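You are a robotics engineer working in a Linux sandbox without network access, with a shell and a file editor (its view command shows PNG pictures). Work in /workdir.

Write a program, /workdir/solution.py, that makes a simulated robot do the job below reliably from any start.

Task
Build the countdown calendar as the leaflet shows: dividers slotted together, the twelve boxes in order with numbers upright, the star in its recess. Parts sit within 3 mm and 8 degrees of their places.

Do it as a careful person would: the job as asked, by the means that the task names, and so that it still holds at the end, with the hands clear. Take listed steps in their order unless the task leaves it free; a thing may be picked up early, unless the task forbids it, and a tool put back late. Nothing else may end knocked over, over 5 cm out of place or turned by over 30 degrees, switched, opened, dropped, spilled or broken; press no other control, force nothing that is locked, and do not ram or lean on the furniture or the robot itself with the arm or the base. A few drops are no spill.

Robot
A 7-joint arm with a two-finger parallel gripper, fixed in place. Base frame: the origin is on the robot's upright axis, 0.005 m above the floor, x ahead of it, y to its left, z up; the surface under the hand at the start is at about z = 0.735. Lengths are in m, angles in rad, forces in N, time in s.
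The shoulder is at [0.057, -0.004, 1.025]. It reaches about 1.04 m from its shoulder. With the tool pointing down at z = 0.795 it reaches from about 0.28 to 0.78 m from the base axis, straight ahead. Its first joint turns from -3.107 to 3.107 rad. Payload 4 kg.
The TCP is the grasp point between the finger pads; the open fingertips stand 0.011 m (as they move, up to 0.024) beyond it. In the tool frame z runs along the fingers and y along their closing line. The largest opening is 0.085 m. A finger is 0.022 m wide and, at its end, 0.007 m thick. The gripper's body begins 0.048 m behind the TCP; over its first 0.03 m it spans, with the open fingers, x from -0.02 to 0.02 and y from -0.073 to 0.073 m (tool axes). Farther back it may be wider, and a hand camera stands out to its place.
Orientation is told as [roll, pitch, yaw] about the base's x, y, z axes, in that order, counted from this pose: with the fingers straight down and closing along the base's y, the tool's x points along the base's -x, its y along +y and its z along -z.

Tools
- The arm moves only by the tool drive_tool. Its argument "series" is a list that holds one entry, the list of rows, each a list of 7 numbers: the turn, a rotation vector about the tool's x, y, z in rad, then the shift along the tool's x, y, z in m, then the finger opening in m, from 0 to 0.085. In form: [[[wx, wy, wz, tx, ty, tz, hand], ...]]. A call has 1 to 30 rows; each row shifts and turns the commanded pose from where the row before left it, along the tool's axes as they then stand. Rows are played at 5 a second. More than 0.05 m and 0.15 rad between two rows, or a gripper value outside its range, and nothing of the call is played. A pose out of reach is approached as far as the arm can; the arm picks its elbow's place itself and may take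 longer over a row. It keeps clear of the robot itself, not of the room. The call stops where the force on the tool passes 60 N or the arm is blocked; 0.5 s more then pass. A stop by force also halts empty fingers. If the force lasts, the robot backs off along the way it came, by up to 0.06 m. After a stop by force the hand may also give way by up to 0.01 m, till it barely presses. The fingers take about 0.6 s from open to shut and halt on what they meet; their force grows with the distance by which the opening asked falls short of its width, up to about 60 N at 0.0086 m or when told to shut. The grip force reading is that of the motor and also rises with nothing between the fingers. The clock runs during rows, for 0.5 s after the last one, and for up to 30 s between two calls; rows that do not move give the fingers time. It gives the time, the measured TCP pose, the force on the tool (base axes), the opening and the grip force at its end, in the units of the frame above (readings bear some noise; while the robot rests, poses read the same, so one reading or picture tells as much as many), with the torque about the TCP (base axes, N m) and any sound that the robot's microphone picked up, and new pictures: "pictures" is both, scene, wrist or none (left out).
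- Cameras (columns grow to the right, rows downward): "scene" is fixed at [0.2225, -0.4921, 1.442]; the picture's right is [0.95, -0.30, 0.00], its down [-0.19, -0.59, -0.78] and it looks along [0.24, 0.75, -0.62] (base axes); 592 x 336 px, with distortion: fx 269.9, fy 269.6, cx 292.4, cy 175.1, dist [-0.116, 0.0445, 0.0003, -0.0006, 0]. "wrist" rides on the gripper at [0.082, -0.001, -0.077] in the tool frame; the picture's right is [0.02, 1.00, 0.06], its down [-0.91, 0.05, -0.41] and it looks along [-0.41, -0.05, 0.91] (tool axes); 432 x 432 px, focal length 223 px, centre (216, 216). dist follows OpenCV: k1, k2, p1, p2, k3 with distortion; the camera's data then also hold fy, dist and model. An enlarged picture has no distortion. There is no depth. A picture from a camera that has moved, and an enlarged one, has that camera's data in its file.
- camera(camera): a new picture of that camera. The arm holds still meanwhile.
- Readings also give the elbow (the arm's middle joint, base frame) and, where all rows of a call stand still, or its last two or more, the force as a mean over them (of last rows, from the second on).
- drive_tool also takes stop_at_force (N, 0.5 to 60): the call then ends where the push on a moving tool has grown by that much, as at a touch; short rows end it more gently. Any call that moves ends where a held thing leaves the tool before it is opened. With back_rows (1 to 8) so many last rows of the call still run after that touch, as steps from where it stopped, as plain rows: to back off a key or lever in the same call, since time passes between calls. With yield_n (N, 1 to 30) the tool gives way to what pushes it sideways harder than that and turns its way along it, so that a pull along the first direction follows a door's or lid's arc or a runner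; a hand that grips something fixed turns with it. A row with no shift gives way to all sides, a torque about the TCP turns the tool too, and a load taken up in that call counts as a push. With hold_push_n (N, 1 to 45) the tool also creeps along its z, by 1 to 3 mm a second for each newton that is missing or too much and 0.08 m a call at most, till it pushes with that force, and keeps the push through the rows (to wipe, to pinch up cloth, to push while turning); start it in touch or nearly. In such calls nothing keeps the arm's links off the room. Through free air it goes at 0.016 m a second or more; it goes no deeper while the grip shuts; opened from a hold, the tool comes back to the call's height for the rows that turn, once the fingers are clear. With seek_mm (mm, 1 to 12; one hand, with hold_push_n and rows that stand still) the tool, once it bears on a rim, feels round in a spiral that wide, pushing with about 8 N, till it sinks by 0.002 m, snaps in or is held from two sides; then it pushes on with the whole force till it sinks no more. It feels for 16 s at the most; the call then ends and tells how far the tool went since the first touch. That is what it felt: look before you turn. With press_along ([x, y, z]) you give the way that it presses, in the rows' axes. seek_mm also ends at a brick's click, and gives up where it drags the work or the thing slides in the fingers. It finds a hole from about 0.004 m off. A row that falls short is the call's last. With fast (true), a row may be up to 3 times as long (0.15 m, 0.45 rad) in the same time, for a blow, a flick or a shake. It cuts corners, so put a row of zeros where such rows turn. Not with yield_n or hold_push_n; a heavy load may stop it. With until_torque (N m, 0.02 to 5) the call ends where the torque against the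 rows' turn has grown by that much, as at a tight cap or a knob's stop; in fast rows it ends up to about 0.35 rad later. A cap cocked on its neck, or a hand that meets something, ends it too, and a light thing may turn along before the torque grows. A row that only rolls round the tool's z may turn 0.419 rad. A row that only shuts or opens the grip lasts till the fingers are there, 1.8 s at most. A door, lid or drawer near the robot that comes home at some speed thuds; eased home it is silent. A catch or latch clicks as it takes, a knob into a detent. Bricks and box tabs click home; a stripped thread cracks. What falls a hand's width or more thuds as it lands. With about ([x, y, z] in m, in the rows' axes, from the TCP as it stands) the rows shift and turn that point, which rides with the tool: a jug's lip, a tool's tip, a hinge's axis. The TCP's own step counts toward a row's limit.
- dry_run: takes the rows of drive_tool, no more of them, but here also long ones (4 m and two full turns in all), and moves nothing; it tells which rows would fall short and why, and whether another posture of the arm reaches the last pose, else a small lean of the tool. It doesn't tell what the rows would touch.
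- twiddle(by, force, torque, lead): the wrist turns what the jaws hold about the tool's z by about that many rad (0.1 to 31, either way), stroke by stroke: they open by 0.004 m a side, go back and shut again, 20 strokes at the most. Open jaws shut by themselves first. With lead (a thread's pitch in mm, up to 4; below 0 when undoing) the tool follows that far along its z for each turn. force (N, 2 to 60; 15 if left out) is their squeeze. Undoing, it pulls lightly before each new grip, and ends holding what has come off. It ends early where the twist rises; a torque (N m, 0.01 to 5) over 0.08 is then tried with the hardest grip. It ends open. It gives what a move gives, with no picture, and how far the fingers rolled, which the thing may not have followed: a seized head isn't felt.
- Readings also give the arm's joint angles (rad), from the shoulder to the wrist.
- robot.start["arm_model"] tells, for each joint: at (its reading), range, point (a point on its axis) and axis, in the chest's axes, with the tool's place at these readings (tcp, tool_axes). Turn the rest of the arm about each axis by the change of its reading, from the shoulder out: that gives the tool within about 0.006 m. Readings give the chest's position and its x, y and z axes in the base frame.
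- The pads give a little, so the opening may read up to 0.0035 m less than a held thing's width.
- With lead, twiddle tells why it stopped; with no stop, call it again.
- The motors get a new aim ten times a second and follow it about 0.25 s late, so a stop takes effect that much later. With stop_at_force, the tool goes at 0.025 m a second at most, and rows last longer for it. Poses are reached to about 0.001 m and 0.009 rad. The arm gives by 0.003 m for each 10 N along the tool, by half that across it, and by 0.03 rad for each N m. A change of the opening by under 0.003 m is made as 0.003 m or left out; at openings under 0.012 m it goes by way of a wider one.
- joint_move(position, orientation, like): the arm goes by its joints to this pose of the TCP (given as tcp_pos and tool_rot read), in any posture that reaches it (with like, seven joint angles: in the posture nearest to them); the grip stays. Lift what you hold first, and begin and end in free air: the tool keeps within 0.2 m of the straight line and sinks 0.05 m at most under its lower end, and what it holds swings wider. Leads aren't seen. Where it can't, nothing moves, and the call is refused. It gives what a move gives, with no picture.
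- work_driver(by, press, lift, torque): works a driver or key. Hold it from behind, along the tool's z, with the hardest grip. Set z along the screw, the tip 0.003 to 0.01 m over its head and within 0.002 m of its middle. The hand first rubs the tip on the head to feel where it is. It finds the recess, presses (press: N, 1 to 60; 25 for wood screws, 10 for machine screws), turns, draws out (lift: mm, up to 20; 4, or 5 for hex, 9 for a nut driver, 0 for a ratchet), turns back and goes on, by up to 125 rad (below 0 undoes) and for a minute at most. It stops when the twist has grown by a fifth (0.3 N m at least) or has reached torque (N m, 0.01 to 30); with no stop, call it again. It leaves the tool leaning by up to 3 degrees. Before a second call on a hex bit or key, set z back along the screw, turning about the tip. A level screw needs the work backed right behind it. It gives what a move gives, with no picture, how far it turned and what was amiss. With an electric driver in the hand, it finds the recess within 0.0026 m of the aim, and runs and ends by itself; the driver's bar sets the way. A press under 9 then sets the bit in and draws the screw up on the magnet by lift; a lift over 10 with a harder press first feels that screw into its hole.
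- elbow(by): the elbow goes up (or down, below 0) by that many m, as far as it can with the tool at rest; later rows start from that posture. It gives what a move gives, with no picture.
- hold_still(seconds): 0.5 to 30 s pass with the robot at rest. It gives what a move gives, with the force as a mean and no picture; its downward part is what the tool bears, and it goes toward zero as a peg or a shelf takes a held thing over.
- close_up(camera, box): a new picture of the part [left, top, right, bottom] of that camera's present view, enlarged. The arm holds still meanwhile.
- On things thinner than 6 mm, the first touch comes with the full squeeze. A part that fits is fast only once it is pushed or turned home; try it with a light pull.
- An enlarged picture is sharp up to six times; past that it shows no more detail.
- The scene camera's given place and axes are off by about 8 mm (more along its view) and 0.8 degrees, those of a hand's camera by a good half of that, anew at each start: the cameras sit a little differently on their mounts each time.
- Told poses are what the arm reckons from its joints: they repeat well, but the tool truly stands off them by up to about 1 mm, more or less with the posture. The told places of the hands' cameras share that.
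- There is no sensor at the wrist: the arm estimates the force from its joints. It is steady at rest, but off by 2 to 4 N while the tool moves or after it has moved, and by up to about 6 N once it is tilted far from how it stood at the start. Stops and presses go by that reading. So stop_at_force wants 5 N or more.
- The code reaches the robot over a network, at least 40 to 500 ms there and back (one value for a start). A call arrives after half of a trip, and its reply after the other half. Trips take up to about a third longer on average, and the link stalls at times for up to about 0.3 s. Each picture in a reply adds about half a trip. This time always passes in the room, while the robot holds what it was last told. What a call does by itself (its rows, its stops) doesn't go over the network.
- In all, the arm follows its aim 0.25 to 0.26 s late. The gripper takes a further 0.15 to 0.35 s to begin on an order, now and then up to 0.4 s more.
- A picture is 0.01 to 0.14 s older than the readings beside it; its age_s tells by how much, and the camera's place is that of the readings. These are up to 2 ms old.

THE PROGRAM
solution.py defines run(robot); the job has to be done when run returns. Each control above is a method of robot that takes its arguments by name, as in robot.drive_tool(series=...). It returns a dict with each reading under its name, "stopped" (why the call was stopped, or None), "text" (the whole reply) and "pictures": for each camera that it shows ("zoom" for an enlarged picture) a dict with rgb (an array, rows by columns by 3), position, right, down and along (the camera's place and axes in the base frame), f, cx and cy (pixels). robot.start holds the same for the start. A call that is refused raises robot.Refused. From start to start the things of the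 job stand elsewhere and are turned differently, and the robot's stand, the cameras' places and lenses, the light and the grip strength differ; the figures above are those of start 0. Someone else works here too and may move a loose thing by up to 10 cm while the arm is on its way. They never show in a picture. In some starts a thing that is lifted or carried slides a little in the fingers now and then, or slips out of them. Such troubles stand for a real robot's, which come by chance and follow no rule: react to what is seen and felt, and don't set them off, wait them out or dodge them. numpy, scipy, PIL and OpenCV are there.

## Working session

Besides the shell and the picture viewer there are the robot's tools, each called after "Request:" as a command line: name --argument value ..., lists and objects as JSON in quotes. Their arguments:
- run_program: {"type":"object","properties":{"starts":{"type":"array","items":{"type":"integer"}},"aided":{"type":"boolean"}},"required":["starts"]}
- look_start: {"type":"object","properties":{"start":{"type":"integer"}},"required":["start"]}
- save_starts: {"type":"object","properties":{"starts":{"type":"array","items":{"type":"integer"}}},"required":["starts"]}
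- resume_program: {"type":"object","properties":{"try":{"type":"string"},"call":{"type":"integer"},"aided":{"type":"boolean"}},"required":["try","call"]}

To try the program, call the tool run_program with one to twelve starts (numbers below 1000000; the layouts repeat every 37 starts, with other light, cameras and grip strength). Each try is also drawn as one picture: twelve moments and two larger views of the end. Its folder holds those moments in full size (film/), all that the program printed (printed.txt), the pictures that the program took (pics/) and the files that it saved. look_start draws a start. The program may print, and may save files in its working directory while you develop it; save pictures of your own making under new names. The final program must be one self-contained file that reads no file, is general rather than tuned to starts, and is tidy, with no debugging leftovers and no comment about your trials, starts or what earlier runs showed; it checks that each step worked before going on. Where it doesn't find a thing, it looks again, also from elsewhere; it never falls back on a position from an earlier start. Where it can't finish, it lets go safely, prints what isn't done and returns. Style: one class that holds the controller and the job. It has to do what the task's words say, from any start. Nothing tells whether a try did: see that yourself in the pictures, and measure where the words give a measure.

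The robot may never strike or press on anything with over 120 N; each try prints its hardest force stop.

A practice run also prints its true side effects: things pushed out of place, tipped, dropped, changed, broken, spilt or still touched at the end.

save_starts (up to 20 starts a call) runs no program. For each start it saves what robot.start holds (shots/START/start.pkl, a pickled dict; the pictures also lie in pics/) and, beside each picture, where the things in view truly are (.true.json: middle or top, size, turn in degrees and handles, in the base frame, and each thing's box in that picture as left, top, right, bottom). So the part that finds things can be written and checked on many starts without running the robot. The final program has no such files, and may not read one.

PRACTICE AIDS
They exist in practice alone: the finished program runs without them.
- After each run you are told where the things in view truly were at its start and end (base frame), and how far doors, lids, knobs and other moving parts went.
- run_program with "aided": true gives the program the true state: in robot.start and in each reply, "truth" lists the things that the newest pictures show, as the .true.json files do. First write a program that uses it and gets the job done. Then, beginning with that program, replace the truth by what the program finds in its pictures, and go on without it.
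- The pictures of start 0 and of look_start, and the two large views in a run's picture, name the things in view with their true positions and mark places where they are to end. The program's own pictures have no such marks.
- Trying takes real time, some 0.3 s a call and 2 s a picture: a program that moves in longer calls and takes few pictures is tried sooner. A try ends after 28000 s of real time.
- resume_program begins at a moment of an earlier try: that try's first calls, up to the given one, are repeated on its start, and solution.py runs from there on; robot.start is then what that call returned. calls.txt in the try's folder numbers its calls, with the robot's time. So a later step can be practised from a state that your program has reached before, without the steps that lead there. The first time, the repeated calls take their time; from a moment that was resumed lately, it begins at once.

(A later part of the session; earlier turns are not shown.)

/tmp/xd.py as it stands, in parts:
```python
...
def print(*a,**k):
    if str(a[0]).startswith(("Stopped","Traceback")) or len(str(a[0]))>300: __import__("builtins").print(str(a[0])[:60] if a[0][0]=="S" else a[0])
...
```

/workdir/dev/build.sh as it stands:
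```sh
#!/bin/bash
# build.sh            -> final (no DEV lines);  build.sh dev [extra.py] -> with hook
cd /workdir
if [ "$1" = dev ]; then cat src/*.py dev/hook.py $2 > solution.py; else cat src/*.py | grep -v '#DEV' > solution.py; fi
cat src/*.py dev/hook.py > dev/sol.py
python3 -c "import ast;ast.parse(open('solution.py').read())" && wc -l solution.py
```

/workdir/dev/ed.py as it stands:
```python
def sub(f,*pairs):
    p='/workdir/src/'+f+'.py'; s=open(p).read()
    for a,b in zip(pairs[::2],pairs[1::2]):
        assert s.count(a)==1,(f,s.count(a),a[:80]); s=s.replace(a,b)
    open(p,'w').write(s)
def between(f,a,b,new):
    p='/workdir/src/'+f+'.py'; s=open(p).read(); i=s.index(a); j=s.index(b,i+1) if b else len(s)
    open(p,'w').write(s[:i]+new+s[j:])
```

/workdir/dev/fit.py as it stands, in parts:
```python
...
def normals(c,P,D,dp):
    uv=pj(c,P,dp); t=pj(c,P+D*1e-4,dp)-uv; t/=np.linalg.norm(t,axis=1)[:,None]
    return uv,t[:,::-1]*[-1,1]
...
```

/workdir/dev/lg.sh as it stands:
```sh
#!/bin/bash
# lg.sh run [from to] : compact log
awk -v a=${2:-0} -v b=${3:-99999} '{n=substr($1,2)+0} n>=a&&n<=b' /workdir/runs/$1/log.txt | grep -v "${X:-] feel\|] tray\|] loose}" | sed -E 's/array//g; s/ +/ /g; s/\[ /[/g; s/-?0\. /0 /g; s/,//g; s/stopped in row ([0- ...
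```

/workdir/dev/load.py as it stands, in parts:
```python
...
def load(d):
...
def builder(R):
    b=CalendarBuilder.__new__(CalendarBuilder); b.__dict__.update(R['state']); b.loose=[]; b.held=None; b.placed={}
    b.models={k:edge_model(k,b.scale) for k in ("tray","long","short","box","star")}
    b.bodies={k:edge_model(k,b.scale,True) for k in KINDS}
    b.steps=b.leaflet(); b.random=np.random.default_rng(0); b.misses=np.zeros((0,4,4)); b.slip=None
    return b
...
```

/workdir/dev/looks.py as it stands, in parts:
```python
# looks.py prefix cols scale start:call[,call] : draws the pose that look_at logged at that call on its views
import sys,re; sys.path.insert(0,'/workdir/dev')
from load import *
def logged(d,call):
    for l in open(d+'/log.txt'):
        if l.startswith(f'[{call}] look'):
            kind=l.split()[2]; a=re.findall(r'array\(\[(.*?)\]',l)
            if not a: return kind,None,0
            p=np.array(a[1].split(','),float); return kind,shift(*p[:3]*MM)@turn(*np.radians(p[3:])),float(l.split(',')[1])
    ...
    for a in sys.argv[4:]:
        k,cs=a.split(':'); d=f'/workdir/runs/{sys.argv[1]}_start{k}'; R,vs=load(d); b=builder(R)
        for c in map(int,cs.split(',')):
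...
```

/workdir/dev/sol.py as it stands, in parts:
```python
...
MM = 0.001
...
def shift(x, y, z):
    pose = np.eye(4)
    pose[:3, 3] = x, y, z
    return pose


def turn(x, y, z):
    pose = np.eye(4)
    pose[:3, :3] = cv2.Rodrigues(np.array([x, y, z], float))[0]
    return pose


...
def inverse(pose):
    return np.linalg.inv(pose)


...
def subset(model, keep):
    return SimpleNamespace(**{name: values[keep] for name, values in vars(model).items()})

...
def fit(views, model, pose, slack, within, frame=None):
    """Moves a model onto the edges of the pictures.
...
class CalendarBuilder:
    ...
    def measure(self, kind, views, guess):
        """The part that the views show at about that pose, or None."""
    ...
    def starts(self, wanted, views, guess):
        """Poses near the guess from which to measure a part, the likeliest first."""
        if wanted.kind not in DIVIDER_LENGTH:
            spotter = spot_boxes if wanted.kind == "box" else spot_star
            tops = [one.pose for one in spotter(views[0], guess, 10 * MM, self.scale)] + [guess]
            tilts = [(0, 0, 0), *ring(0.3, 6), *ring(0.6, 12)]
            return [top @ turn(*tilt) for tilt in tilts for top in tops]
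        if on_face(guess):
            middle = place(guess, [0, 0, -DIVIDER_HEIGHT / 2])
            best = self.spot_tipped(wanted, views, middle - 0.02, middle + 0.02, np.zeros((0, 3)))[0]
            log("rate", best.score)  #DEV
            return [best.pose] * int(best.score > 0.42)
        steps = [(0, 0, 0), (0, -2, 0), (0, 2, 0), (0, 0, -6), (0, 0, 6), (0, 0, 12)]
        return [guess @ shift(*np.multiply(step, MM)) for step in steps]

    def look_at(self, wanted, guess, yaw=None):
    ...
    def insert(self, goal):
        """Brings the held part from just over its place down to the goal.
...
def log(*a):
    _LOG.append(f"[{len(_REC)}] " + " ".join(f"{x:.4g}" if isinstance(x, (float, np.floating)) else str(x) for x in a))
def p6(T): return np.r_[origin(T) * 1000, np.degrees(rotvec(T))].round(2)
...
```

```bash
cd /workdir && for k in 86 93 95; do echo "--- $k"; X='] feel\|] loose\|] hold\|] sunk\|] grasp\|] tray\|] rate' dev/lg.sh 030_start$k | cut -c1-150 | grep -v "calib" | awk '/DROP/{p=1} /=====/{p=0; print} p'; done | head -170
```

```text
--- 86
[39] ===== long 0
[60] ===== long 0
[68] DROP long 0 6 7
[70] TROUBLE it slipped out of the fingers [69.71 69.81 54.19 0 -0.23 -0.3 ]
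[78] fallen 0.6265 [-18.86 27.11 -11.05 88.29 6.29 -10.38]
[84] look long (0 0.87 ([-0.2 0.2 0  0.1 -2.1 179.9]) ([-19.  27.1 -10.8 8.5 -120.3 120.5]))
[87] ground False [-0.38 -0.6 1.61 -0.1 0.05 0.04] [0.1 0.4 1.1]
[90] gripped -0.1337 19.2 [0.7 1.0 5.0] [-72.09 0.87 22.36 0.17 -25.85 0.11]
[94] set down [-0.56 0.32 0.73 -0.15 0.12 0.09] [-0.1 2.4 2.9] [1.124 1.265 0.468 0.538 -0.014 1.503 1.304]
[102] look long (0 0.96 ([0.2 0.1 0.3 0.2 -0.4 0 ]) ([0.2 52.  1.5 90.2 -0.3 -0.3]))
[104] ground True [0.06 0.45 2.48 0.06 -0.12 -0.02] [-0.2 0.4 1.5]
[106] pinched [-1.3 -0.4 8.5] 0.0067
[108] gripped 0.0583 15.2 [-1.0 0.7 1.5] [0.11 -0.41 13.09 -0.06 -0.12 0.02]
[122] look long (0 0.9 ([0.2 0.3 -0.1 0  -0.1 0 ]) ([0.2 -20.5 -0.1 0  -0.1 0 ]))
[122] ===== short 0
[130] DROP short 0 9 14
[132] TROUBLE it slipped out of the fingers [0.21 5.52 78.39 -0.59 0.55 -104.96]
[140] fallen 0.8711 [16.33 26.41 0.28 54.1 -93.14 -88.66]
[146] look short (0 0.89 ([0.2 1.5 -28.6 -0.1 -179.9 -4. ]) ([16.2 26.8 1.8 52.7 -90.8 -90.3]))
[148] ground False [0.06 0.04 2.49 -0.1 0.04 -0.03] [-0.8 1.0 1.7]
[151] gripped -0.1305 19 [-0.2 1.1 1.2] [-29.58 0.01 19.9 0.11 25.82 0.01]
[155] set down [0.17 -0.2 3.87 0.1 -0.04 -0.1 ] [1.3 -0.6 -0.8] [0.485 1.129 -0.229 0.845 -0.26 1.225 1.747]
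[163] look short (0 0.88 ([0.1 -0.1 0.7 0.4 0.1 -179.9]) ([0.1 51.6 1.3 -0.4 -127.3 127.1]))
[165] ground True [0.23 0.33 2.58 0.11 -0.09 0.03] [-0.4 0.8 3.0]
[167] pinched [-1.0 -0.2 8.9] 0.0079
[169] gripped 0.0583 14.9 [-0.1 1.6 1.0] [-0.1 0.51 13.31 -0.06 -0.09 -0.03]
[182] look short (0 0.89 ([0.4 0.6 0.6 0  -0.2 0.1]) ([-41.  -0.4 0.6 -0.2 -0.1 -89.9]))
[182] ===== short 0
[190] DROP short 0 1 13
[192] TROUBLE it slipped out of the fingers [182.44 63.04 78.19 -0.2 0.22 -163.39]
[200] fallen 0.5595 [207.72 102.85 -31.79 3.62 -152.88 -90.74]
[206] look short (0 0.71 ([-0.1 1.2 -29.2 -1.2 -179.2 -3.8]) ([207.6 104.  -31.1 3.1 -150  -93.4]))
[210] look short (0 0.63 ([3.6 1.8 5.1 -1.8 0.2 -0.9]) ([204.2 107.3 1.3 -1.8 0.1 3.6]))
[213] gripped 0.0583 14.6 [0.1 0.9 1.2] [0.32 -0.72 8.6 1.65 4.12 -179.81]
[221] STOP row 19 [0.6 0.1 1.8] 0.0029
[235] STOP row 19 [1.0 1.0 1.3] 0.0029
[247] STOP row 8s [0.0 -0.5 0.0] 0.0029
[247] set down [-1.52 0.17 11.87 -0.23 -0.03 -0.34] [0.0 -0.5 0.0] [0.904 1.093 0.574 0.808 -0.536 1.347 1.761]
[253] look short None
[259] fallen 0.8225 [3. 95.91 2.8 -0.38 121.74 132.12]
[265] look short (0 0.92 ([0.2 -1.4 -0.1 4.8 0.1 0.3]) ([2.9 95.9 1.4 -0.1 127.4 127.1]))
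[268] ground False [-0.51 0.52 0.44 -0.22 -0.03 0.03] [-0.1 1.8 1.3]
[271] gripped -0.1249 18.3 [-0.3 2.3 4.7] [29.35 -0.07 23.74 -40.17 -0.47 -175.31]
[274] set down [0.19 0.22 -0.01 0 -0.03 0.32] [1.8 -1.0 0.9] [0.494 1.152 0.045 0.763 -0.494 1.356 -1.225]
[282] look short (0 0.92 ([-0.1 -0.2 0  0.2 -0.3 0 ]) ([-0.1 52.2 1.2 90.2 -0.3 -0.2]))
[284] ground True [-0.47 -0.39 2.6 0.06 -0.13 -0.22] [-0.5 0.0 1.7]
[286] pinched [-1.5 -0.6 8.7] 0.0084
[288] gripped 0.0583 15.2 [-0.1 0.7 1.3] [0.25 -0.59 13.12 -0.11 -0.13 0.22]
[301] look short (0 0.89 ([0.2 0.9 0  0  -0.2 0 ]) ([42.6 -0.2 0  -0.2 -0.1 -90 ]))
[301] ===== short 0
[315] DROP short 0 0 7
[317] TROUBLE it slipped out of the fingers [110.35 73.31 78.19 -1.46 39.81 -173.98]
[325] fallen 0.6643 [209. 98.66 -31.22 -120.19 -0.76 -0.85]
[331] look short (0 0.85 ([0.8 0.3 -28.7 1.7 179.6 3.3]) ([208.3 98.8 -31.6 -122.3 0.2 0.2]))
[333] ground True [0.25 -0.06 2.57 -0.01 -0.29 0.09] [-0.2 0.7 1.2]
[335] pinched [1.5 0.8 7.8] 0.0029
[337] gripped 0.0583 14.8 [-0.1 0.8 -0.6] [-54.07 -0.46 12.17 0.29 -0.07 179.95]
[340] set down [0.36 -0.99 -0.24 0.11 -0.01 -0.07] [0.4 -0.1 1.4] [0.524 0.937 -0.527 1.918 -0.635 -0.7 -0.836]
[348] look short (0 0.89 ([0.9 1.5 -29.6 3.6 162.5 59.8]) ([0.9 88.7 1.4 7.7 123.2 123.8]))
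[351] ground False [-1.18 0.12 0.84 -0.11 -0.13 0.14] [-0.3 1.8 0.9]
[354] gripped -0.13 19.3 [-0.1 2.1 4.1] [-29.47 -0.84 23.57 40.01 0.16 175.49]
[357] set down [0.31 -0.48 0.22 -0.1 -0.08 -0.09] [1.4 -0.8 0.1] [0.611 1.121 0.126 0.838 -0.579 1.3 -1.257]
[365] look short (0 0.92 ([0.7 -0.2 0.4 -1.1 0.2 -179.9]) ([0.7 51.9 1.2 -0.7 127.1 -126.7]))
[367] ground True [-0.47 0.19 2.4 -0.17 0.17 -0.06] [-0.9 0.2 2.3]
[369] pinched [-0.8 0.2 7.6] 0.0089
[371] gripped 0.0583 15.3 [-0.1 0.9 0.6] [-8.84 -0.31 13.52 0.06 0.17 0.06]
[374] STOP row 18 [0.2 0.2 0.4] 0.0029
[374] set down [-0.08 0.67 -0.66 0.23 0.12 -0.05] [0.2 0.2 0.4] [0.675 1.082 -0.18 0.785 0.161 1.279 1.442]
[377] gripped 0.0583 15.1 [-0.2 1.6 0.4] [0.21 -0.02 7.48 -0.11 -0.29 0.01]
[393] look short (0 0.89 ([-0.1 0.6 0.4 -0.1 -0.2 0 ]) ([0.6 0.1 0.4 -0.2 -0.1 -90 ]))
[393] ===== box 1
[395] ===== box 1
--- 93
[39] ===== long 0
[47] DROP long 0 2 7
[49] TROUBLE it slipped out of the fingers [-87.14 33.43 77.79 0 -0.23 -0.12]
[57] fallen 0.246 [-5.62 41.77 5.32 -12.18 23.9 12.14]
[61] look long None
[71] look long (0 0.71 ([0  -0.1 -0.9 -1.6 -0.2 -0.1]) ([-163.4 40.8 12.9 -3.8 -11.8 -2.1]))
[74] gripped 0.005601 80.6 [-0.9 0.9 1.1] [0.16 -0.3 8.4 0.16 -0.13 -0.14]
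[87] look long (0 0.89 ([-0.4 0.2 1.  0  0  -0.4]) ([-0.4 20.7 1.  0  0  -0.4]))
[87] ===== long 0
[114] ===== short 0
[122] DROP short 0 0 13
[124] TROUBLE it slipped out of the fingers [191.53 42.73 77.69 -0.01 0.17 -172.35]
[132] fallen 0.7978 [214.58 72.08 -18.42 -0.54 -95.9 -151.29]
[138] look short (0 0.9 ([0  -1.1 -0.4 3.3 0  -0.9]) ([214.5 72.2 -19.5 0.2 -100.7 -149.1]))
[142] look short (0 0.94 ([-0.6 0.2 0  0  0  0 ]) ([209.  76.8 -3.7 0  0  0.2]))
[145] gripped 0.005601 79.8 [0.4 1.2 0.7] [-0.26 0.29 16.62 0 0.45 -179.82]
[148] STOP row 17 [0.0 1.1 2.0] 0.0028
[148] set down [-0.27 0.75 -0.37 -0.11 0.11 -0.03] [0.0 1.1 2.0] [1.016 1.117 0.805 0.881 -0.723 1.37 -1.283]
[151] gripped 0.005601 80.4 [-0.7 0.5 1.5] [0.19 -0.72 7.95 -0.45 -0.36 179.97]
[164] look short (0 0.9 ([-0.2 -0.6 0.5 -0.1 0.2 0.1]) ([-40.3 -0.2 0.5 -0.2 0.1 90.1]))
[164] ===== short 0
[184] ===== short 0
[197] DROP short 0 1 7
[199] TROUBLE it slipped out of the fingers [63.85 68.06 77.99 -2.95 7.73 179.53]
[207] fallen 0.7616 [208.61 75.87 -15.99 0.28 -88.99 -156.29]
[213] look short (0 0.97 ([-0.2 -0.4 -0.3 0.9 -0.3 -0.1]) ([208.8 75.8 -16.5 0.1 90.2 155.7]))
[215] ground True [-0.13 0.41 2.51 0.12 0.09 0.2 ] [-0.9 0.8 1.2]
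[217] pinched [-0.7 2.0 14.7] 0.0028
[219] gripped 0.005601 79.9 [-0.2 1.5 0.8] [62.95 3.09 14.71 -10.87 1.67 -0.78]
[222] STOP row 17 [-0.8 0.7 1.2] 0.0028
[222] set down [0.03 0.1 0.44 0.07 0.16 0.03] [-0.8 0.7 1.2] [1.063 1.098 0.625 0.841 -0.534 1.332 -1.466]
[225] gripped 0.005601 79.2 [-0.5 1.5 0.2] [-0.18 -0.12 7.95 0.11 -0.29 -0.03]
[238] look short (0 0.88 ([-0.6 0.2 0.1 0  -0.2 0 ]) ([0.2 0.6 0.1 -0.2 -0.1 -90 ]))
[238] ===== box 1
[240] ===== box 1
--- 95
[39] ===== long 0
[65] ===== long 0
[93] ===== short 0
[101] DROP short 0 1 13
[103] TROUBLE it slipped out of the fingers [175.43 30.9 78.98 1.55 0.23 -163.44]
[115] look short (0 0.88 ([-0.2 0.1 0.3 -3.3 -0.3 -0.3]) ([223.3 37.1 -3.7 -3.3 -0.3 0.1]))
[118] gripped -0.08593 74.4 [1.6 3.9 -0.1] [-0.78 0.84 7.45 0.65 2.2 -179.76]
[131] look short (0 0.88 ([-2.1 -0.1 0.4 0  0  -0.1]) ([-43.7 -2.1 0.4 0  0  89.9]))
[131] ===== short 0
[139] DROP short 0 0 25
[141] TROUBLE it slipped out of the fingers [166.82 93.47 78.08 41.95 6.45 -165.88]
[149] fallen 0.4792 [228.59 86.92 -19.81 -0.34 -95.37 152.11]
[155] look short (0 0.68 ([0.2 2.3 -0.6 -1.2 6.4 179.6]) ([228.4 86.5 -22.2 68.3 0.6 -0.3]))
[159] look short (0 0.63 ([2.  1.  6.  -0.8 -0.3 -0.1]) ([226.8 117.4 2.  -0.8 -0.3 -0.3]))
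[162] gripped 0.2141 74.9 [-2.9 -2.1 -1.6] [-24.19 -3.77 10.51 -44.62 -10.65 172.49]
[165] STOP row 13 [0.3 1.0 -0.5] 0.0029
[165] set down [-0.18 0.27 6.37 0.22 -0.44 -0.12] [0.3 1.0 -0.5] [1.299 1.342 0.721 0.349 -0.194 1.56 -1.717]
[168] gripped -0.08593 74.1 [-0.7 -0.3 1.7] [0.19 0.05 6.13 -0.76 -0.35 -179.91]
[178] STOP row 18 [-0.5 -0.7 1.4] 0.0029
[193] STOP row 16 [-1.7 0.3 2.2] 0.0029
[205] set down [0.52 -0.22 0.17 0.39 0.21 0.18] [0.7 0.8 0.1] [1.031 1.234 0.415 0.475 -0.407 1.464 -1.449]
[211] look short (0 0.9 ([-4.6 -2.3 0.4 3.2 0.4 0 ]) ([-4.6 71.  30.2 3.2 0.4 0 ]))
[214] gripped -0.08593 74.1 [0.4 -0.1 -0.8] [0.1 -0.12 7.36 0.12 -0.31 -0.11]
[227] look short (0 0.88 ([-0.7 0.1 0.4 0  0.1 -0.3]) ([43.9 0.7 0.4 0.1 0.1 -90.3]))
[227] ===== short 0
[257] DROP short 0 2 8
[259] TROUBLE it slipped out of the fingers [45.34 79.9 78.08 -0.18 16.63 -179.22]
[267] fallen 0.615 [177.8 80.06 -15.35 55.47 2.78 2.35]
[273] look short (0 0.83 ([0.2 -2.4 -1.  1.5 10.1 -178.4]) ([178.  79.6 -18.  -2.1 91.3 -151.8]))
[275] ground True [0.41 -0.31 2.8 0.17 0.31 -0.03] [-0.4 1.5 0.6]
[277] pinched [0.3 4.2 8.7] 0.0029
[279] gripped -0.08593 74.1 [0.1 1.8 -0.3] [-18.91 -0.1 11.83 0.49 0.27 -179.97]
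[282] STOP row 18 [-0.7 1.2 1.2] 0.0029
[282] set down [-0.23 0.19 -2.78 0 -0.09 -0.09] [-0.7 1.2 1.2] [1.054 1.25 0.396 0.419 -0.368 1.503 -1.513]
[285] gripped -0.08593 74.5 [-0.2 1.8 1.1] [0.01 0.31 6.82 0 0.18 179.97]
[298] look short (0 0.87 ([1.  -0.4 0.8 0  -0.1 -0.2]) ([0.4 1.  0.8 0.1 0  89.8]))
[298] ===== box 1
[300] ===== box 1
```

```bash
cd /workdir && X='] loose' dev/lg.sh 030_start93 | grep "tray\|=====" | cut -c1-100; X='] loose' dev/lg.sh 030_start93 213 225;  X='] loose\|] feel' dev/lg.sh 030_start86 206 247; python3 dev/looks.py 030 5 0.42 86:206,210 95:155,159
```

```text
[39] ===== long 0
[78] tray 0.9676 209 [0.06 -0.18 0.35 0 -0.01 0.02]
[87] ===== long 0
[104] tray 0.9753 237 [0.05 -0.12 0.19 0 0 -0.21]
[114] ===== short 0
[155] tray 0.9706 231 [-0.09 0.22 0.32 -0.02 -0.01 0.29]
[164] ===== short 0
[175] tray 0.9722 140 [0.32 0.4 0.09 -0.01 0 0.17]
[184] ===== short 0
[229] tray 0.986 212 [0.5 3.81 0.35 -0.01 -0.01 0.33]
[238] ===== box 1
[240] ===== box 1
[213] rate 0.8382
[213] look short (0 0.97 ([-0.2 -0.4 -0.3 0.9 -0.3 -0.1]) ([208.8 75.8 -16.5 0.1 90.2 155.7]))
[213] grasp 5.596 -1.419 [62.94 3.73 18.21 -10.75 1.6 -0.58] 0.01834 0
[215] ground True [-0.13 0.41 2.51 0.12 0.09 0.2 ] [-0.9 0.8 1.2]
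[217] pinched [-0.7 2.0 14.7] 0.0028
[219] gripped 0.005601 79.9 [-0.2 1.5 0.8] [62.95 3.09 14.71 -10.87 1.67 -0.78]
[222] STOP row 17 [-0.8 0.7 1.2] 0.0028
[222] set down [0.03 0.1 0.44 0.07 0.16 0.03] [-0.8 0.7 1.2] [1.063 1.098 0.625 0.841 -0.534 1.332 -1.466]
[225] gripped 0.005601 79.2 [-0.5 1.5 0.2] [-0.18 -0.12 7.95 0.11 -0.29 -0.03]
[206] rate 0.5882
[206] look short (0 0.71 ([-0.1 1.2 -29.2 -1.2 -179.2 -3.8]) ([207.6 104.  -31.1 3.1 -150  -93.4]))
[206] grasp 0.397 -1.26 [-0.05 -0.15 7.83 -0.27 -0.86 180 ] 0.01084 0
[210] look short (0 0.63 ([3.6 1.8 5.1 -1.8 0.2 -0.9]) ([204.2 107.3 1.3 -1.8 0.1 3.6]))
[210] grasp 1.359 -1.275 [-0.23 -0.75 8.25 -1.31 -4.3 179.92] 0.01084 0
[213] gripped 0.0583 14.6 [0.1 0.9 1.2] [0.32 -0.72 8.6 1.65 4.12 -179.81]
[216] hold 0.7586 22 [0.0005 -0.1025 0.0993] [-0.003 -0.004 0.0003] [-0.4755 -0.1025 8.7058]
[217] tray 0.9941 168 [0.15 0.23 -0.01 -0.03 0.01 0.04]
[221] STOP row 19 [0.6 0.1 1.8] 0.0029
[221] sunk [0.5807 0.181 24.8802] [0.6 0.1 1.8]
[232] hold 0.6207 18 [-1.083 -0.0095 0.0738] [-0.0013 -0.0029 0.2886] [-1.5585 -0.112 8.7796]
[233] tray 0.9591 164 [-0.79 -0.1 -0.12 -0.03 0.01 0.2 ]
[235] STOP row 19 [1.0 1.0 1.3] 0.0029
[235] sunk [0.0916 0.0591 24.4863] [1.0 1.0 1.3]
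[247] STOP row 8s [0.0 -0.5 0.0] 0.0029
[247] set down [-1.52 0.17 11.87 -0.23 -0.03 -0.34] [0.0 -0.5 0.0] [0.904 1.093 0.574 0.808 -0.536 1.347 1.761]
86 206 0.71 mid [208.6  91.3 -24.8] slope -26.0 world [0.7094 0.2953 0.7599]
86 210 0.63 mid [204.2 106.9 -12.9] slope 88.0 world [0.7188 0.3085 0.7718]
95 155 0.68 mid [228.3 100.4 -27.7] slope 22.0 world [0.6726 0.4699 0.7548]
95 159 0.63 mid [226.9 117.2 -12.9] slope 89.0 world [0.6812 0.4845 0.7696]
```

View /workdir/view/m.png

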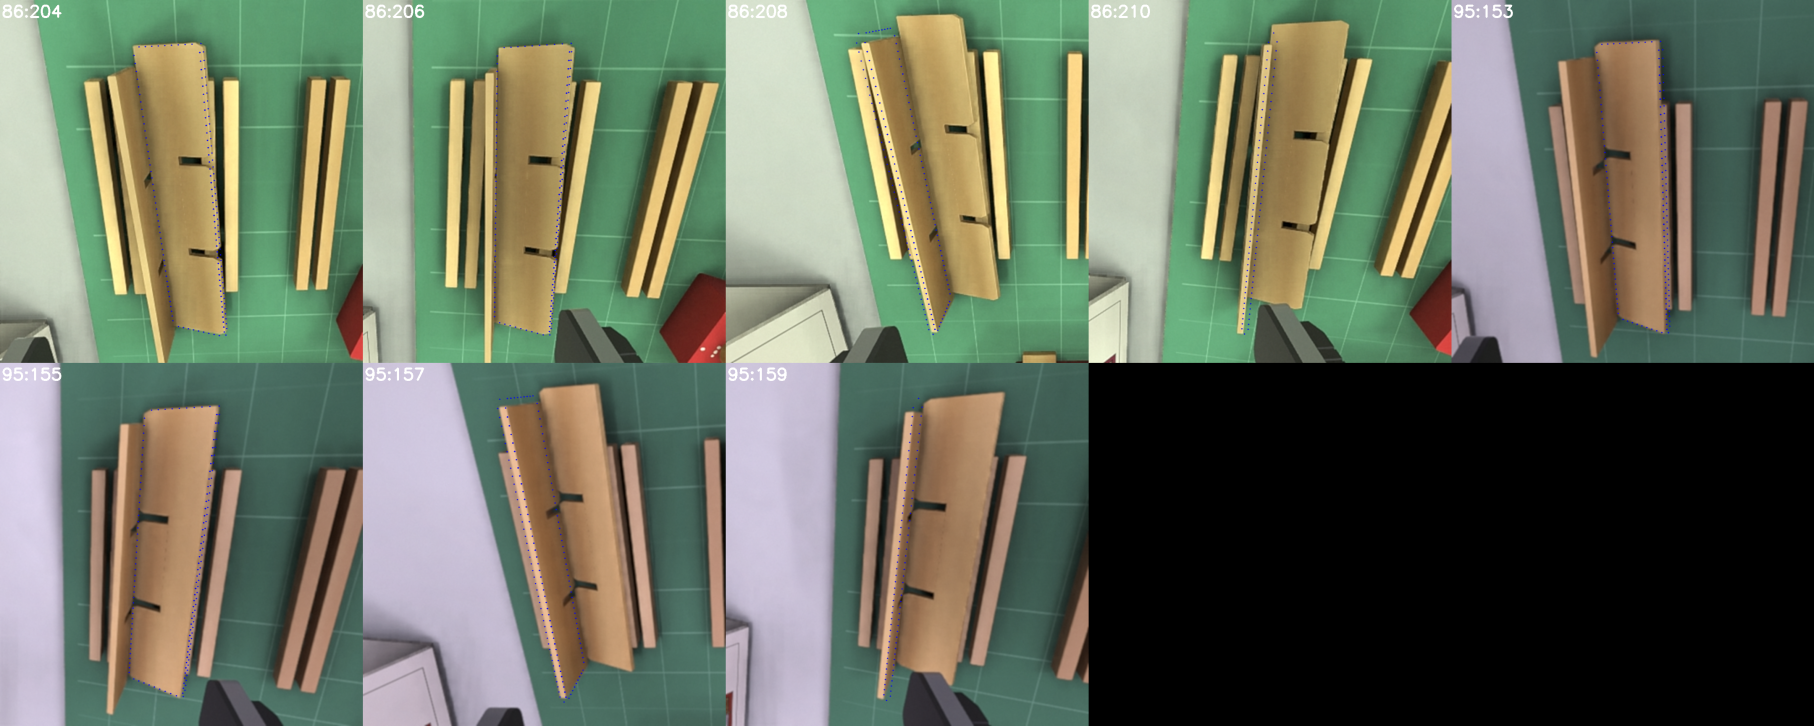

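```bash
cd /workdir && cat > dev/t_starts.py <<'EOF'
import sys,time; sys.path.insert(0,'/workdir/dev')
from looks import *
for a in sys.argv[1:]:
    d,c=a.split(':'); c=int(c); d='/workdir/runs/'+d.replace('_','_start'); R,vs=load(d); b=builder(R); kind,T,s=logged(d,c)
    l=[l for l in open(d+'/log.txt') if l.startswith(f'[{c}] look')][0]
    p=np.array(re.findall(r'array\(\[(.*?)\]',l)[0].split(','),float); guess=b.tray@T@inverse(shift(*p[:3]*MM)@turn(*np.radians(p[3:])))
    views=[v for v in vs if c-2<=v.call<=c and 'look_at' in v.by]
    for st in b.starts(SimpleNamespace(kind=kind,number=0),views,guess):
        part=b.measure(kind,views,st)
        f=fit(views,b.models[kind],st,[0.002, 0.001, 0.002, 0.01, 0.02, 0.02],2*MM)
        top=subset(b.models[kind],b.models[kind].normals[:,2]>0.9)
        g=fit(views,top,st,[0.002, 0.001, 0.002, 0.01, 0.02, 0.02],2*MM)
        print(a,part and (round(part.score,2),p6(inverse(guess)@part.pose)),round(f.score,2),p6(inverse(guess)@f.pose)[:3],round(g.score,2),p6(inverse(guess)@g.pose)[:3])
EOF
python3 dev/t_starts.py 030_86:210 030_95:159 030_93:142
```

```text
030_86:210 (np.float64(0.54), array([ 1.07,  0.1 ,  0.39, -1.58,  0.9 , -1.26])) 0.5 [0.99 0.07 0.2 ] 0.63 [-0.24  0.06 -0.19]
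030_86:210 None 0.29 [ 0.65 -0.64 -0.83] 0.32 [-0.12 -0.61 -0.31]
030_86:210 (np.float64(0.84), array([ 0.43,  2.9 ,  0.01, -0.01,  0.03, -1.15])) 0.84 [ 0.43  2.9  -0.28] 0.97 [ 0.15  2.91 -0.3 ]
030_86:210 (np.float64(0.53), array([ 0.87, -0.54, -4.2 ,  2.63,  1.3 , -1.34])) 0.5 [ 0.97 -0.48 -3.8 ] 0.5 [ 0.92 -0.36 -2.76]
030_86:210 (np.float64(0.65), array([ 0.89,  0.81,  5.11,  0.63,  0.17, -1.15])) 0.73 [0.88 0.8  5.12] 0.77 [0.64 0.8  5.07]
030_86:210 (np.float64(0.63), array([ 2.35,  0.78,  5.11,  0.56,  0.21, -1.13])) 0.3 [0.62 0.64 7.56] 0.49 [-0.77  1.57 10.15]
030_95:159 (np.float64(0.62), array([-0.5 ,  0.85,  0.02, -0.  ,  0.  , -0.31])) 0.61 [-0.51  0.85 -0.49] 0.71 [-0.51  0.85 -0.57]
030_95:159 None 0.33 [-0.48 -1.92  0.12] 0.33 [-0.52 -1.93  0.1 ]
030_95:159 (np.float64(0.64), array([ 2.22,  0.74,  6.04, -0.8 , -0.27, -0.25])) 0.81 [-0.53  0.76  6.  ] 0.89 [-0.49  0.76  5.9 ]
030_95:159 (np.float64(0.54), array([-0.88,  0.97, -6.96,  1.77, -1.56, -0.24])) 0.45 [-0.92  0.95 -6.47] 0.5 [-0.58  0.97 -6.61]
030_95:159 (np.float64(0.63), array([ 2.55,  0.74,  6.04, -0.82, -0.29, -0.26])) 0.81 [-0.53  0.75  6.03] 0.89 [-0.49  0.75  5.94]
030_95:159 (np.float64(0.6), array([ 2.29,  0.74,  6.04, -0.84, -0.32, -0.27])) 0.44 [-1.18  0.72  8.29] 0.57 [-0.02  0.66 13.28]
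030_93:142 None 0.47 [-0.37 -0.63  0.33] 0.36 [ 0.25 -0.6  -1.04]
030_93:142 None 0.49 [-0.43 -2.31  2.41] 0.36 [-0.6  -2.74 -0.11]
030_93:142 None 0.54 [ 1.02  1.16 -4.24] 0.46 [-0.07  1.15 -4.18]
030_93:142 None 0.36 [-2.13  0.51 -8.08] 0.38 [-1.66  0.47 -8.27]
030_93:142 None 0.34 [ 0.33 -1.25  1.98] 0.21 [ 0.33 -0.86  2.73]
030_93:142 None 0.27 [-0.18  0.11 16.32] 0.22 [-0.25 -0.34 14.17]
```

```bash
cd /workdir && cat > /tmp/e.py <<'EOF'
import sys; sys.path.insert(0,'/workdir/dev')
from ed import *
sub('f_find','''        steps = [(0, 0, 0), (0, -2, 0), (0, 2, 0), (0, 0, -6), (0, 0, 6), (0, 0, 12)]
        return [guess @ shift(*np.multiply(step, MM)) for step in steps]
''','''        return ([guess @ shift(0, y * MM, 0) for y in (0, -1.5, 1.5, -3, 3, -4.5, 4.5)]
                + [guess @ shift(0, 0, z * MM) for z in (-6, 6, 12)])
''')
EOF
python3 /tmp/e.py; dev/build.sh; python3 dev/t_starts.py 030_95:159 | cut -c1-90; (cat dev/x_drop.py; echo '_P={"long":0,"short":0,"box":0.35,"star":1}') > /tmp/xd.py; dev/build.sh dev /tmp/xd.py
```

```text
1617 solution.py
030_95:159 (np.float64(0.62), array([-0.5 ,  0.85,  0.02, -0.  ,  0.  , -0.31])) 0.61 [-0.
030_95:159 None 0.31 [-0.48 -1.76 -0.27] 0.32 [-0.52 -1.93  0.03]
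030_95:159 (np.float64(0.62), array([-0.5 ,  0.85,  0.02, -0.  ,  0.  , -0.31])) 0.61 [-0.
030_95:159 None 0.27 [-0.47 -2.84  2.08] 0.26 [-0.5  -2.84  1.92]
030_95:159 (np.float64(0.88), array([-0.7 ,  3.94,  0.02, -0.  ,  0.  , -0.24])) 0.86 [-0.
030_95:159 None 0.19 [-0.16 -4.29  2.54] 0.18 [-0.23 -4.47 -2.19]
030_95:159 (np.float64(0.88), array([-0.7 ,  3.94,  0.02, -0.  ,  0.  , -0.24])) 0.87 [-0.
030_95:159 (np.float64(0.54), array([-0.88,  0.97, -6.96,  1.77, -1.56, -0.24])) 0.45 [-0.
030_95:159 (np.float64(0.63), array([ 2.55,  0.74,  6.04, -0.82, -0.29, -0.26])) 0.81 [-0.
030_95:159 (np.float64(0.6), array([ 2.29,  0.74,  6.04, -0.84, -0.32, -0.27])) 0.44 [-1.1
1709 solution.py
```

Request:
run_program --starts '[143,132,123]'

```text
start 143: the program ran to its end; ended at 782 s after 494 calls; force stops 0; side effects: none; picture: runs/031_start143/film.png
truly, at the start (base frame, m): long divider middle [0.202, 0.696, 0.752], turned 149.0 degrees; long divider middle [0.25, 0.746, 0.752], turned 143.0 degrees; short divider middle [0.564, 0.447, 0.752], turned 149.0 degrees; short divider middle [0.581, 0.473, 0.752], turned 149.0 degrees; short divider middle [0.613, 0.5, 0.752], turned 151.0 degrees; green countdown box middle [0.277, 0.436, 0.757], turned 108.0 degrees; white countdown box middle [0.099, 0.514, 0.757], turned -143.0 degrees; gold countdown box middle [0.23, 0.606, 0.757], turned -129.0 degrees; pink countdown box middle [0.018, 0.586, 0.757], turned -154.0 degrees; blue countdown box middle [0.474, 0.292, 0.757], turned 7.0 degrees; red countdown box middle [0.197, 0.465, 0.757], turned -1.0 degrees; teal countdown box middle [0.528, 0.369, 0.757], turned 172.0 degrees; cream countdown box middle [0.144, 0.533, 0.757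], turned -106.0 degrees; yellow countdown box middle [0.473, 0.371, 0.757], turned 180.0 degrees; purple countdown box middle [0.37, 0.367, 0.757], turned 106.0 degrees; silver countdown box middle [0.188, 0.66, 0.757], turned 73.0 degrees
truly, at the end (base frame, m): long divider middle [0.374, 0.549, 0.756], turned 149.0 degrees; long divider middle [0.353, 0.513, 0.756], turned 149.0 degrees; short divider middle [0.328, 0.552, 0.756], turned -121.0 degrees; short divider middle [0.399, 0.509, 0.756], turned -121.0 degrees; short divider middle [0.363, 0.531, 0.756], turned -121.0 degrees; green countdown box middle [0.332, 0.6, 0.761], turned -31.0 degrees; white countdown box middle [0.367, 0.577, 0.761], turned -31.0 degrees; gold countdown box middle [0.403, 0.556, 0.761], turned -31.0 degrees; pink countdown box middle [0.439, 0.534, 0.761], turned -31.0 degrees; blue countdown box middle [0.31, 0.564, 0.761], turned -31.0 degrees; red countdown box middle [0.346, 0.543, 0.761], turned -31.0 degrees; teal countdown box middle [0.381, 0.52, 0.761], turned -31.0 degrees; cream countdown box middle [0.417, 0.499, 0.761], turned -31.0 degrees; yellow countdown box middle [0.288, 0.528, 0.761], turned -31.0 degrees; purple countdown box middle [0.325, 0.506, 0.761], turned -31.0 degrees; silver countdown box middle [0.36, 0.484, 0.761], turned -31.0 degrees

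start 132: the program ran to its end; ended at 801 s after 419 calls; force stops 0; side effects: none; picture: runs/031_start132/film.png
truly, at the start (base frame, m): long divider middle [0.271, 0.703, 0.764], turned 145.0 degrees; long divider middle [0.302, 0.748, 0.764], turned 145.0 degrees; short divider middle [0.634, 0.423, 0.764], turned 145.0 degrees; short divider middle [0.673, 0.466, 0.764], turned 147.0 degrees; short divider middle [0.679, 0.486, 0.764], turned 145.0 degrees; green countdown box middle [0.474, 0.356, 0.77], turned 175.0 degrees; white countdown box middle [0.225, 0.612, 0.77], turned 88.0 degrees; gold countdown box middle [0.652, 0.331, 0.77], turned -117.0 degrees; pink countdown box middle [0.29, 0.561, 0.77], turned 144.0 degrees; blue countdown box middle [0.651, 0.209, 0.77], turned -6.0 degrees; red countdown box middle [0.405, 0.395, 0.77], turned 177.0 degrees; teal countdown box middle [0.087, 0.683, 0.77], turned -134.0 degrees; cream countdown box middle [0.27, 0.501, 0.77], turned 176.0 degrees; yellow countdown box middle [0.182, 0.557, 0.77], turned 121.0 degrees; purple countdown box middle [0.057, 0.592, 0.77], turned 123.0 degrees; silver countdown box middle [0.546, 0.305, 0.77], turned -94.0 degrees
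truly, at the end (base frame, m): long divider middle [0.445, 0.543, 0.768], turned 146.0 degrees; long divider middle [0.42, 0.507, 0.768], turned -34.0 degrees; short divider middle [0.397, 0.549, 0.768], turned -124.0 degrees; short divider middle [0.469, 0.5, 0.768], turned -124.0 degrees; short divider middle [0.676, 0.483, 0.755], turned 146.0 degrees; green countdown box middle [0.478, 0.36, 0.77], turned 176.0 degrees; white countdown box middle [0.228, 0.614, 0.77], turned 88.0 degrees; gold countdown box middle [0.656, 0.336, 0.77], turned -117.0 degrees; pink countdown box middle [0.293, 0.564, 0.77], turned 145.0 degrees; red countdown box middle [0.409, 0.398, 0.77], turned 177.0 degrees; teal countdown box middle [0.089, 0.684, 0.77], turned -134.0 degrees; cream countdown box middle [0.273, 0.503, 0.77], turned 177.0 degrees; yellow countdown box middle [0.185, 0.559, 0.77], turned 121.0 degrees; purple countdown box middle [0.059, 0.593, 0.77], turned 123.0 degrees; silver countdown box middle [0.55, 0.309, 0.77], turned -94.0 degrees; brown countdown box middle [0.548, 0.408, 0.77], turned -152.0 degrees
Stopped: a part won't go into its place. Not done: short div

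start 123: the program ran to its end; ended at 402 s after 250 calls; force stops 0; side effects: none; picture: runs/031_start123/film.png
truly, at the start (base frame, m): long divider middle [0.426, 0.616, 0.767], turned 132.0 degrees; long divider middle [0.446, 0.634, 0.767], turned 129.0 degrees; short divider middle [0.667, 0.255, 0.767], turned 129.0 degrees; short divider middle [0.7, 0.282, 0.767], turned 129.0 degrees; short divider middle [0.715, 0.31, 0.767], turned 133.0 degrees; green countdown box middle [0.632, 0.14, 0.773], turned 107.0 degrees; white countdown box middle [0.329, 0.608, 0.773], turned 71.0 degrees; gold countdown box middle [0.824, 0.196, 0.773], turned -92.0 degrees; pink countdown box middle [0.574, 0.172, 0.773], turned 132.0 degrees; blue countdown box middle [0.382, 0.352, 0.773], turned -154.0 degrees; red countdown box middle [0.598, 0.277, 0.773], turned -67.0 degrees; teal countdown box middle [0.24, 0.69, 0.767], turned 64.0 degrees; cream countdown box middle [0.272, 0.458, 0.773], turned -3.0 degrees; yellow countdown box middle [0.473, 0.257, 0.773], turned 78.0 degrees; purple countdown box middle [0.41, 0.523, 0.773], turned -89.0 degrees; silver countdown box middle [0.618, 0.212, 0.773], turned 107.0 degrees
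truly, at the end (base frame, m): long divider middle [0.524, 0.414, 0.771], turned 129.0 degrees; long divider middle [0.492, 0.388, 0.771], turned 129.0 degrees; short divider middle [0.482, 0.434, 0.771], turned -141.0 degrees; short divider middle [0.534, 0.369, 0.771], turned -141.0 degrees; short divider middle [0.508, 0.402, 0.771], turned -141.0 degrees; green countdown box middle [0.501, 0.476, 0.776], turned -51.0 degrees; white countdown box middle [0.329, 0.608, 0.773], turned 71.0 degrees; gold countdown box middle [0.825, 0.198, 0.773], turned -92.0 degrees; pink countdown box middle [0.575, 0.172, 0.773], turned 132.0 degrees; blue countdown box middle [0.383, 0.353, 0.773], turned -154.0 degrees; red countdown box middle [0.599, 0.278, 0.773], turned -67.0 degrees; teal countdown box middle [0.24, 0.69, 0.767], turned 64.0 degrees; cream countdown box middle [0.273, 0.458, 0.773], turned -3.0 degrees; yellow countdown box middle [0.475, 0.258, 0.773], turned 78.0 degrees; purple countdown box middle [0.411, 0.523, 0.773], turned -89.0 degrees; silver countdown box middle [0.619, 0.213, 0.773], turned 107.0 degrees
Stopped: the arm doesn't get to where it should. Not done: b
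```

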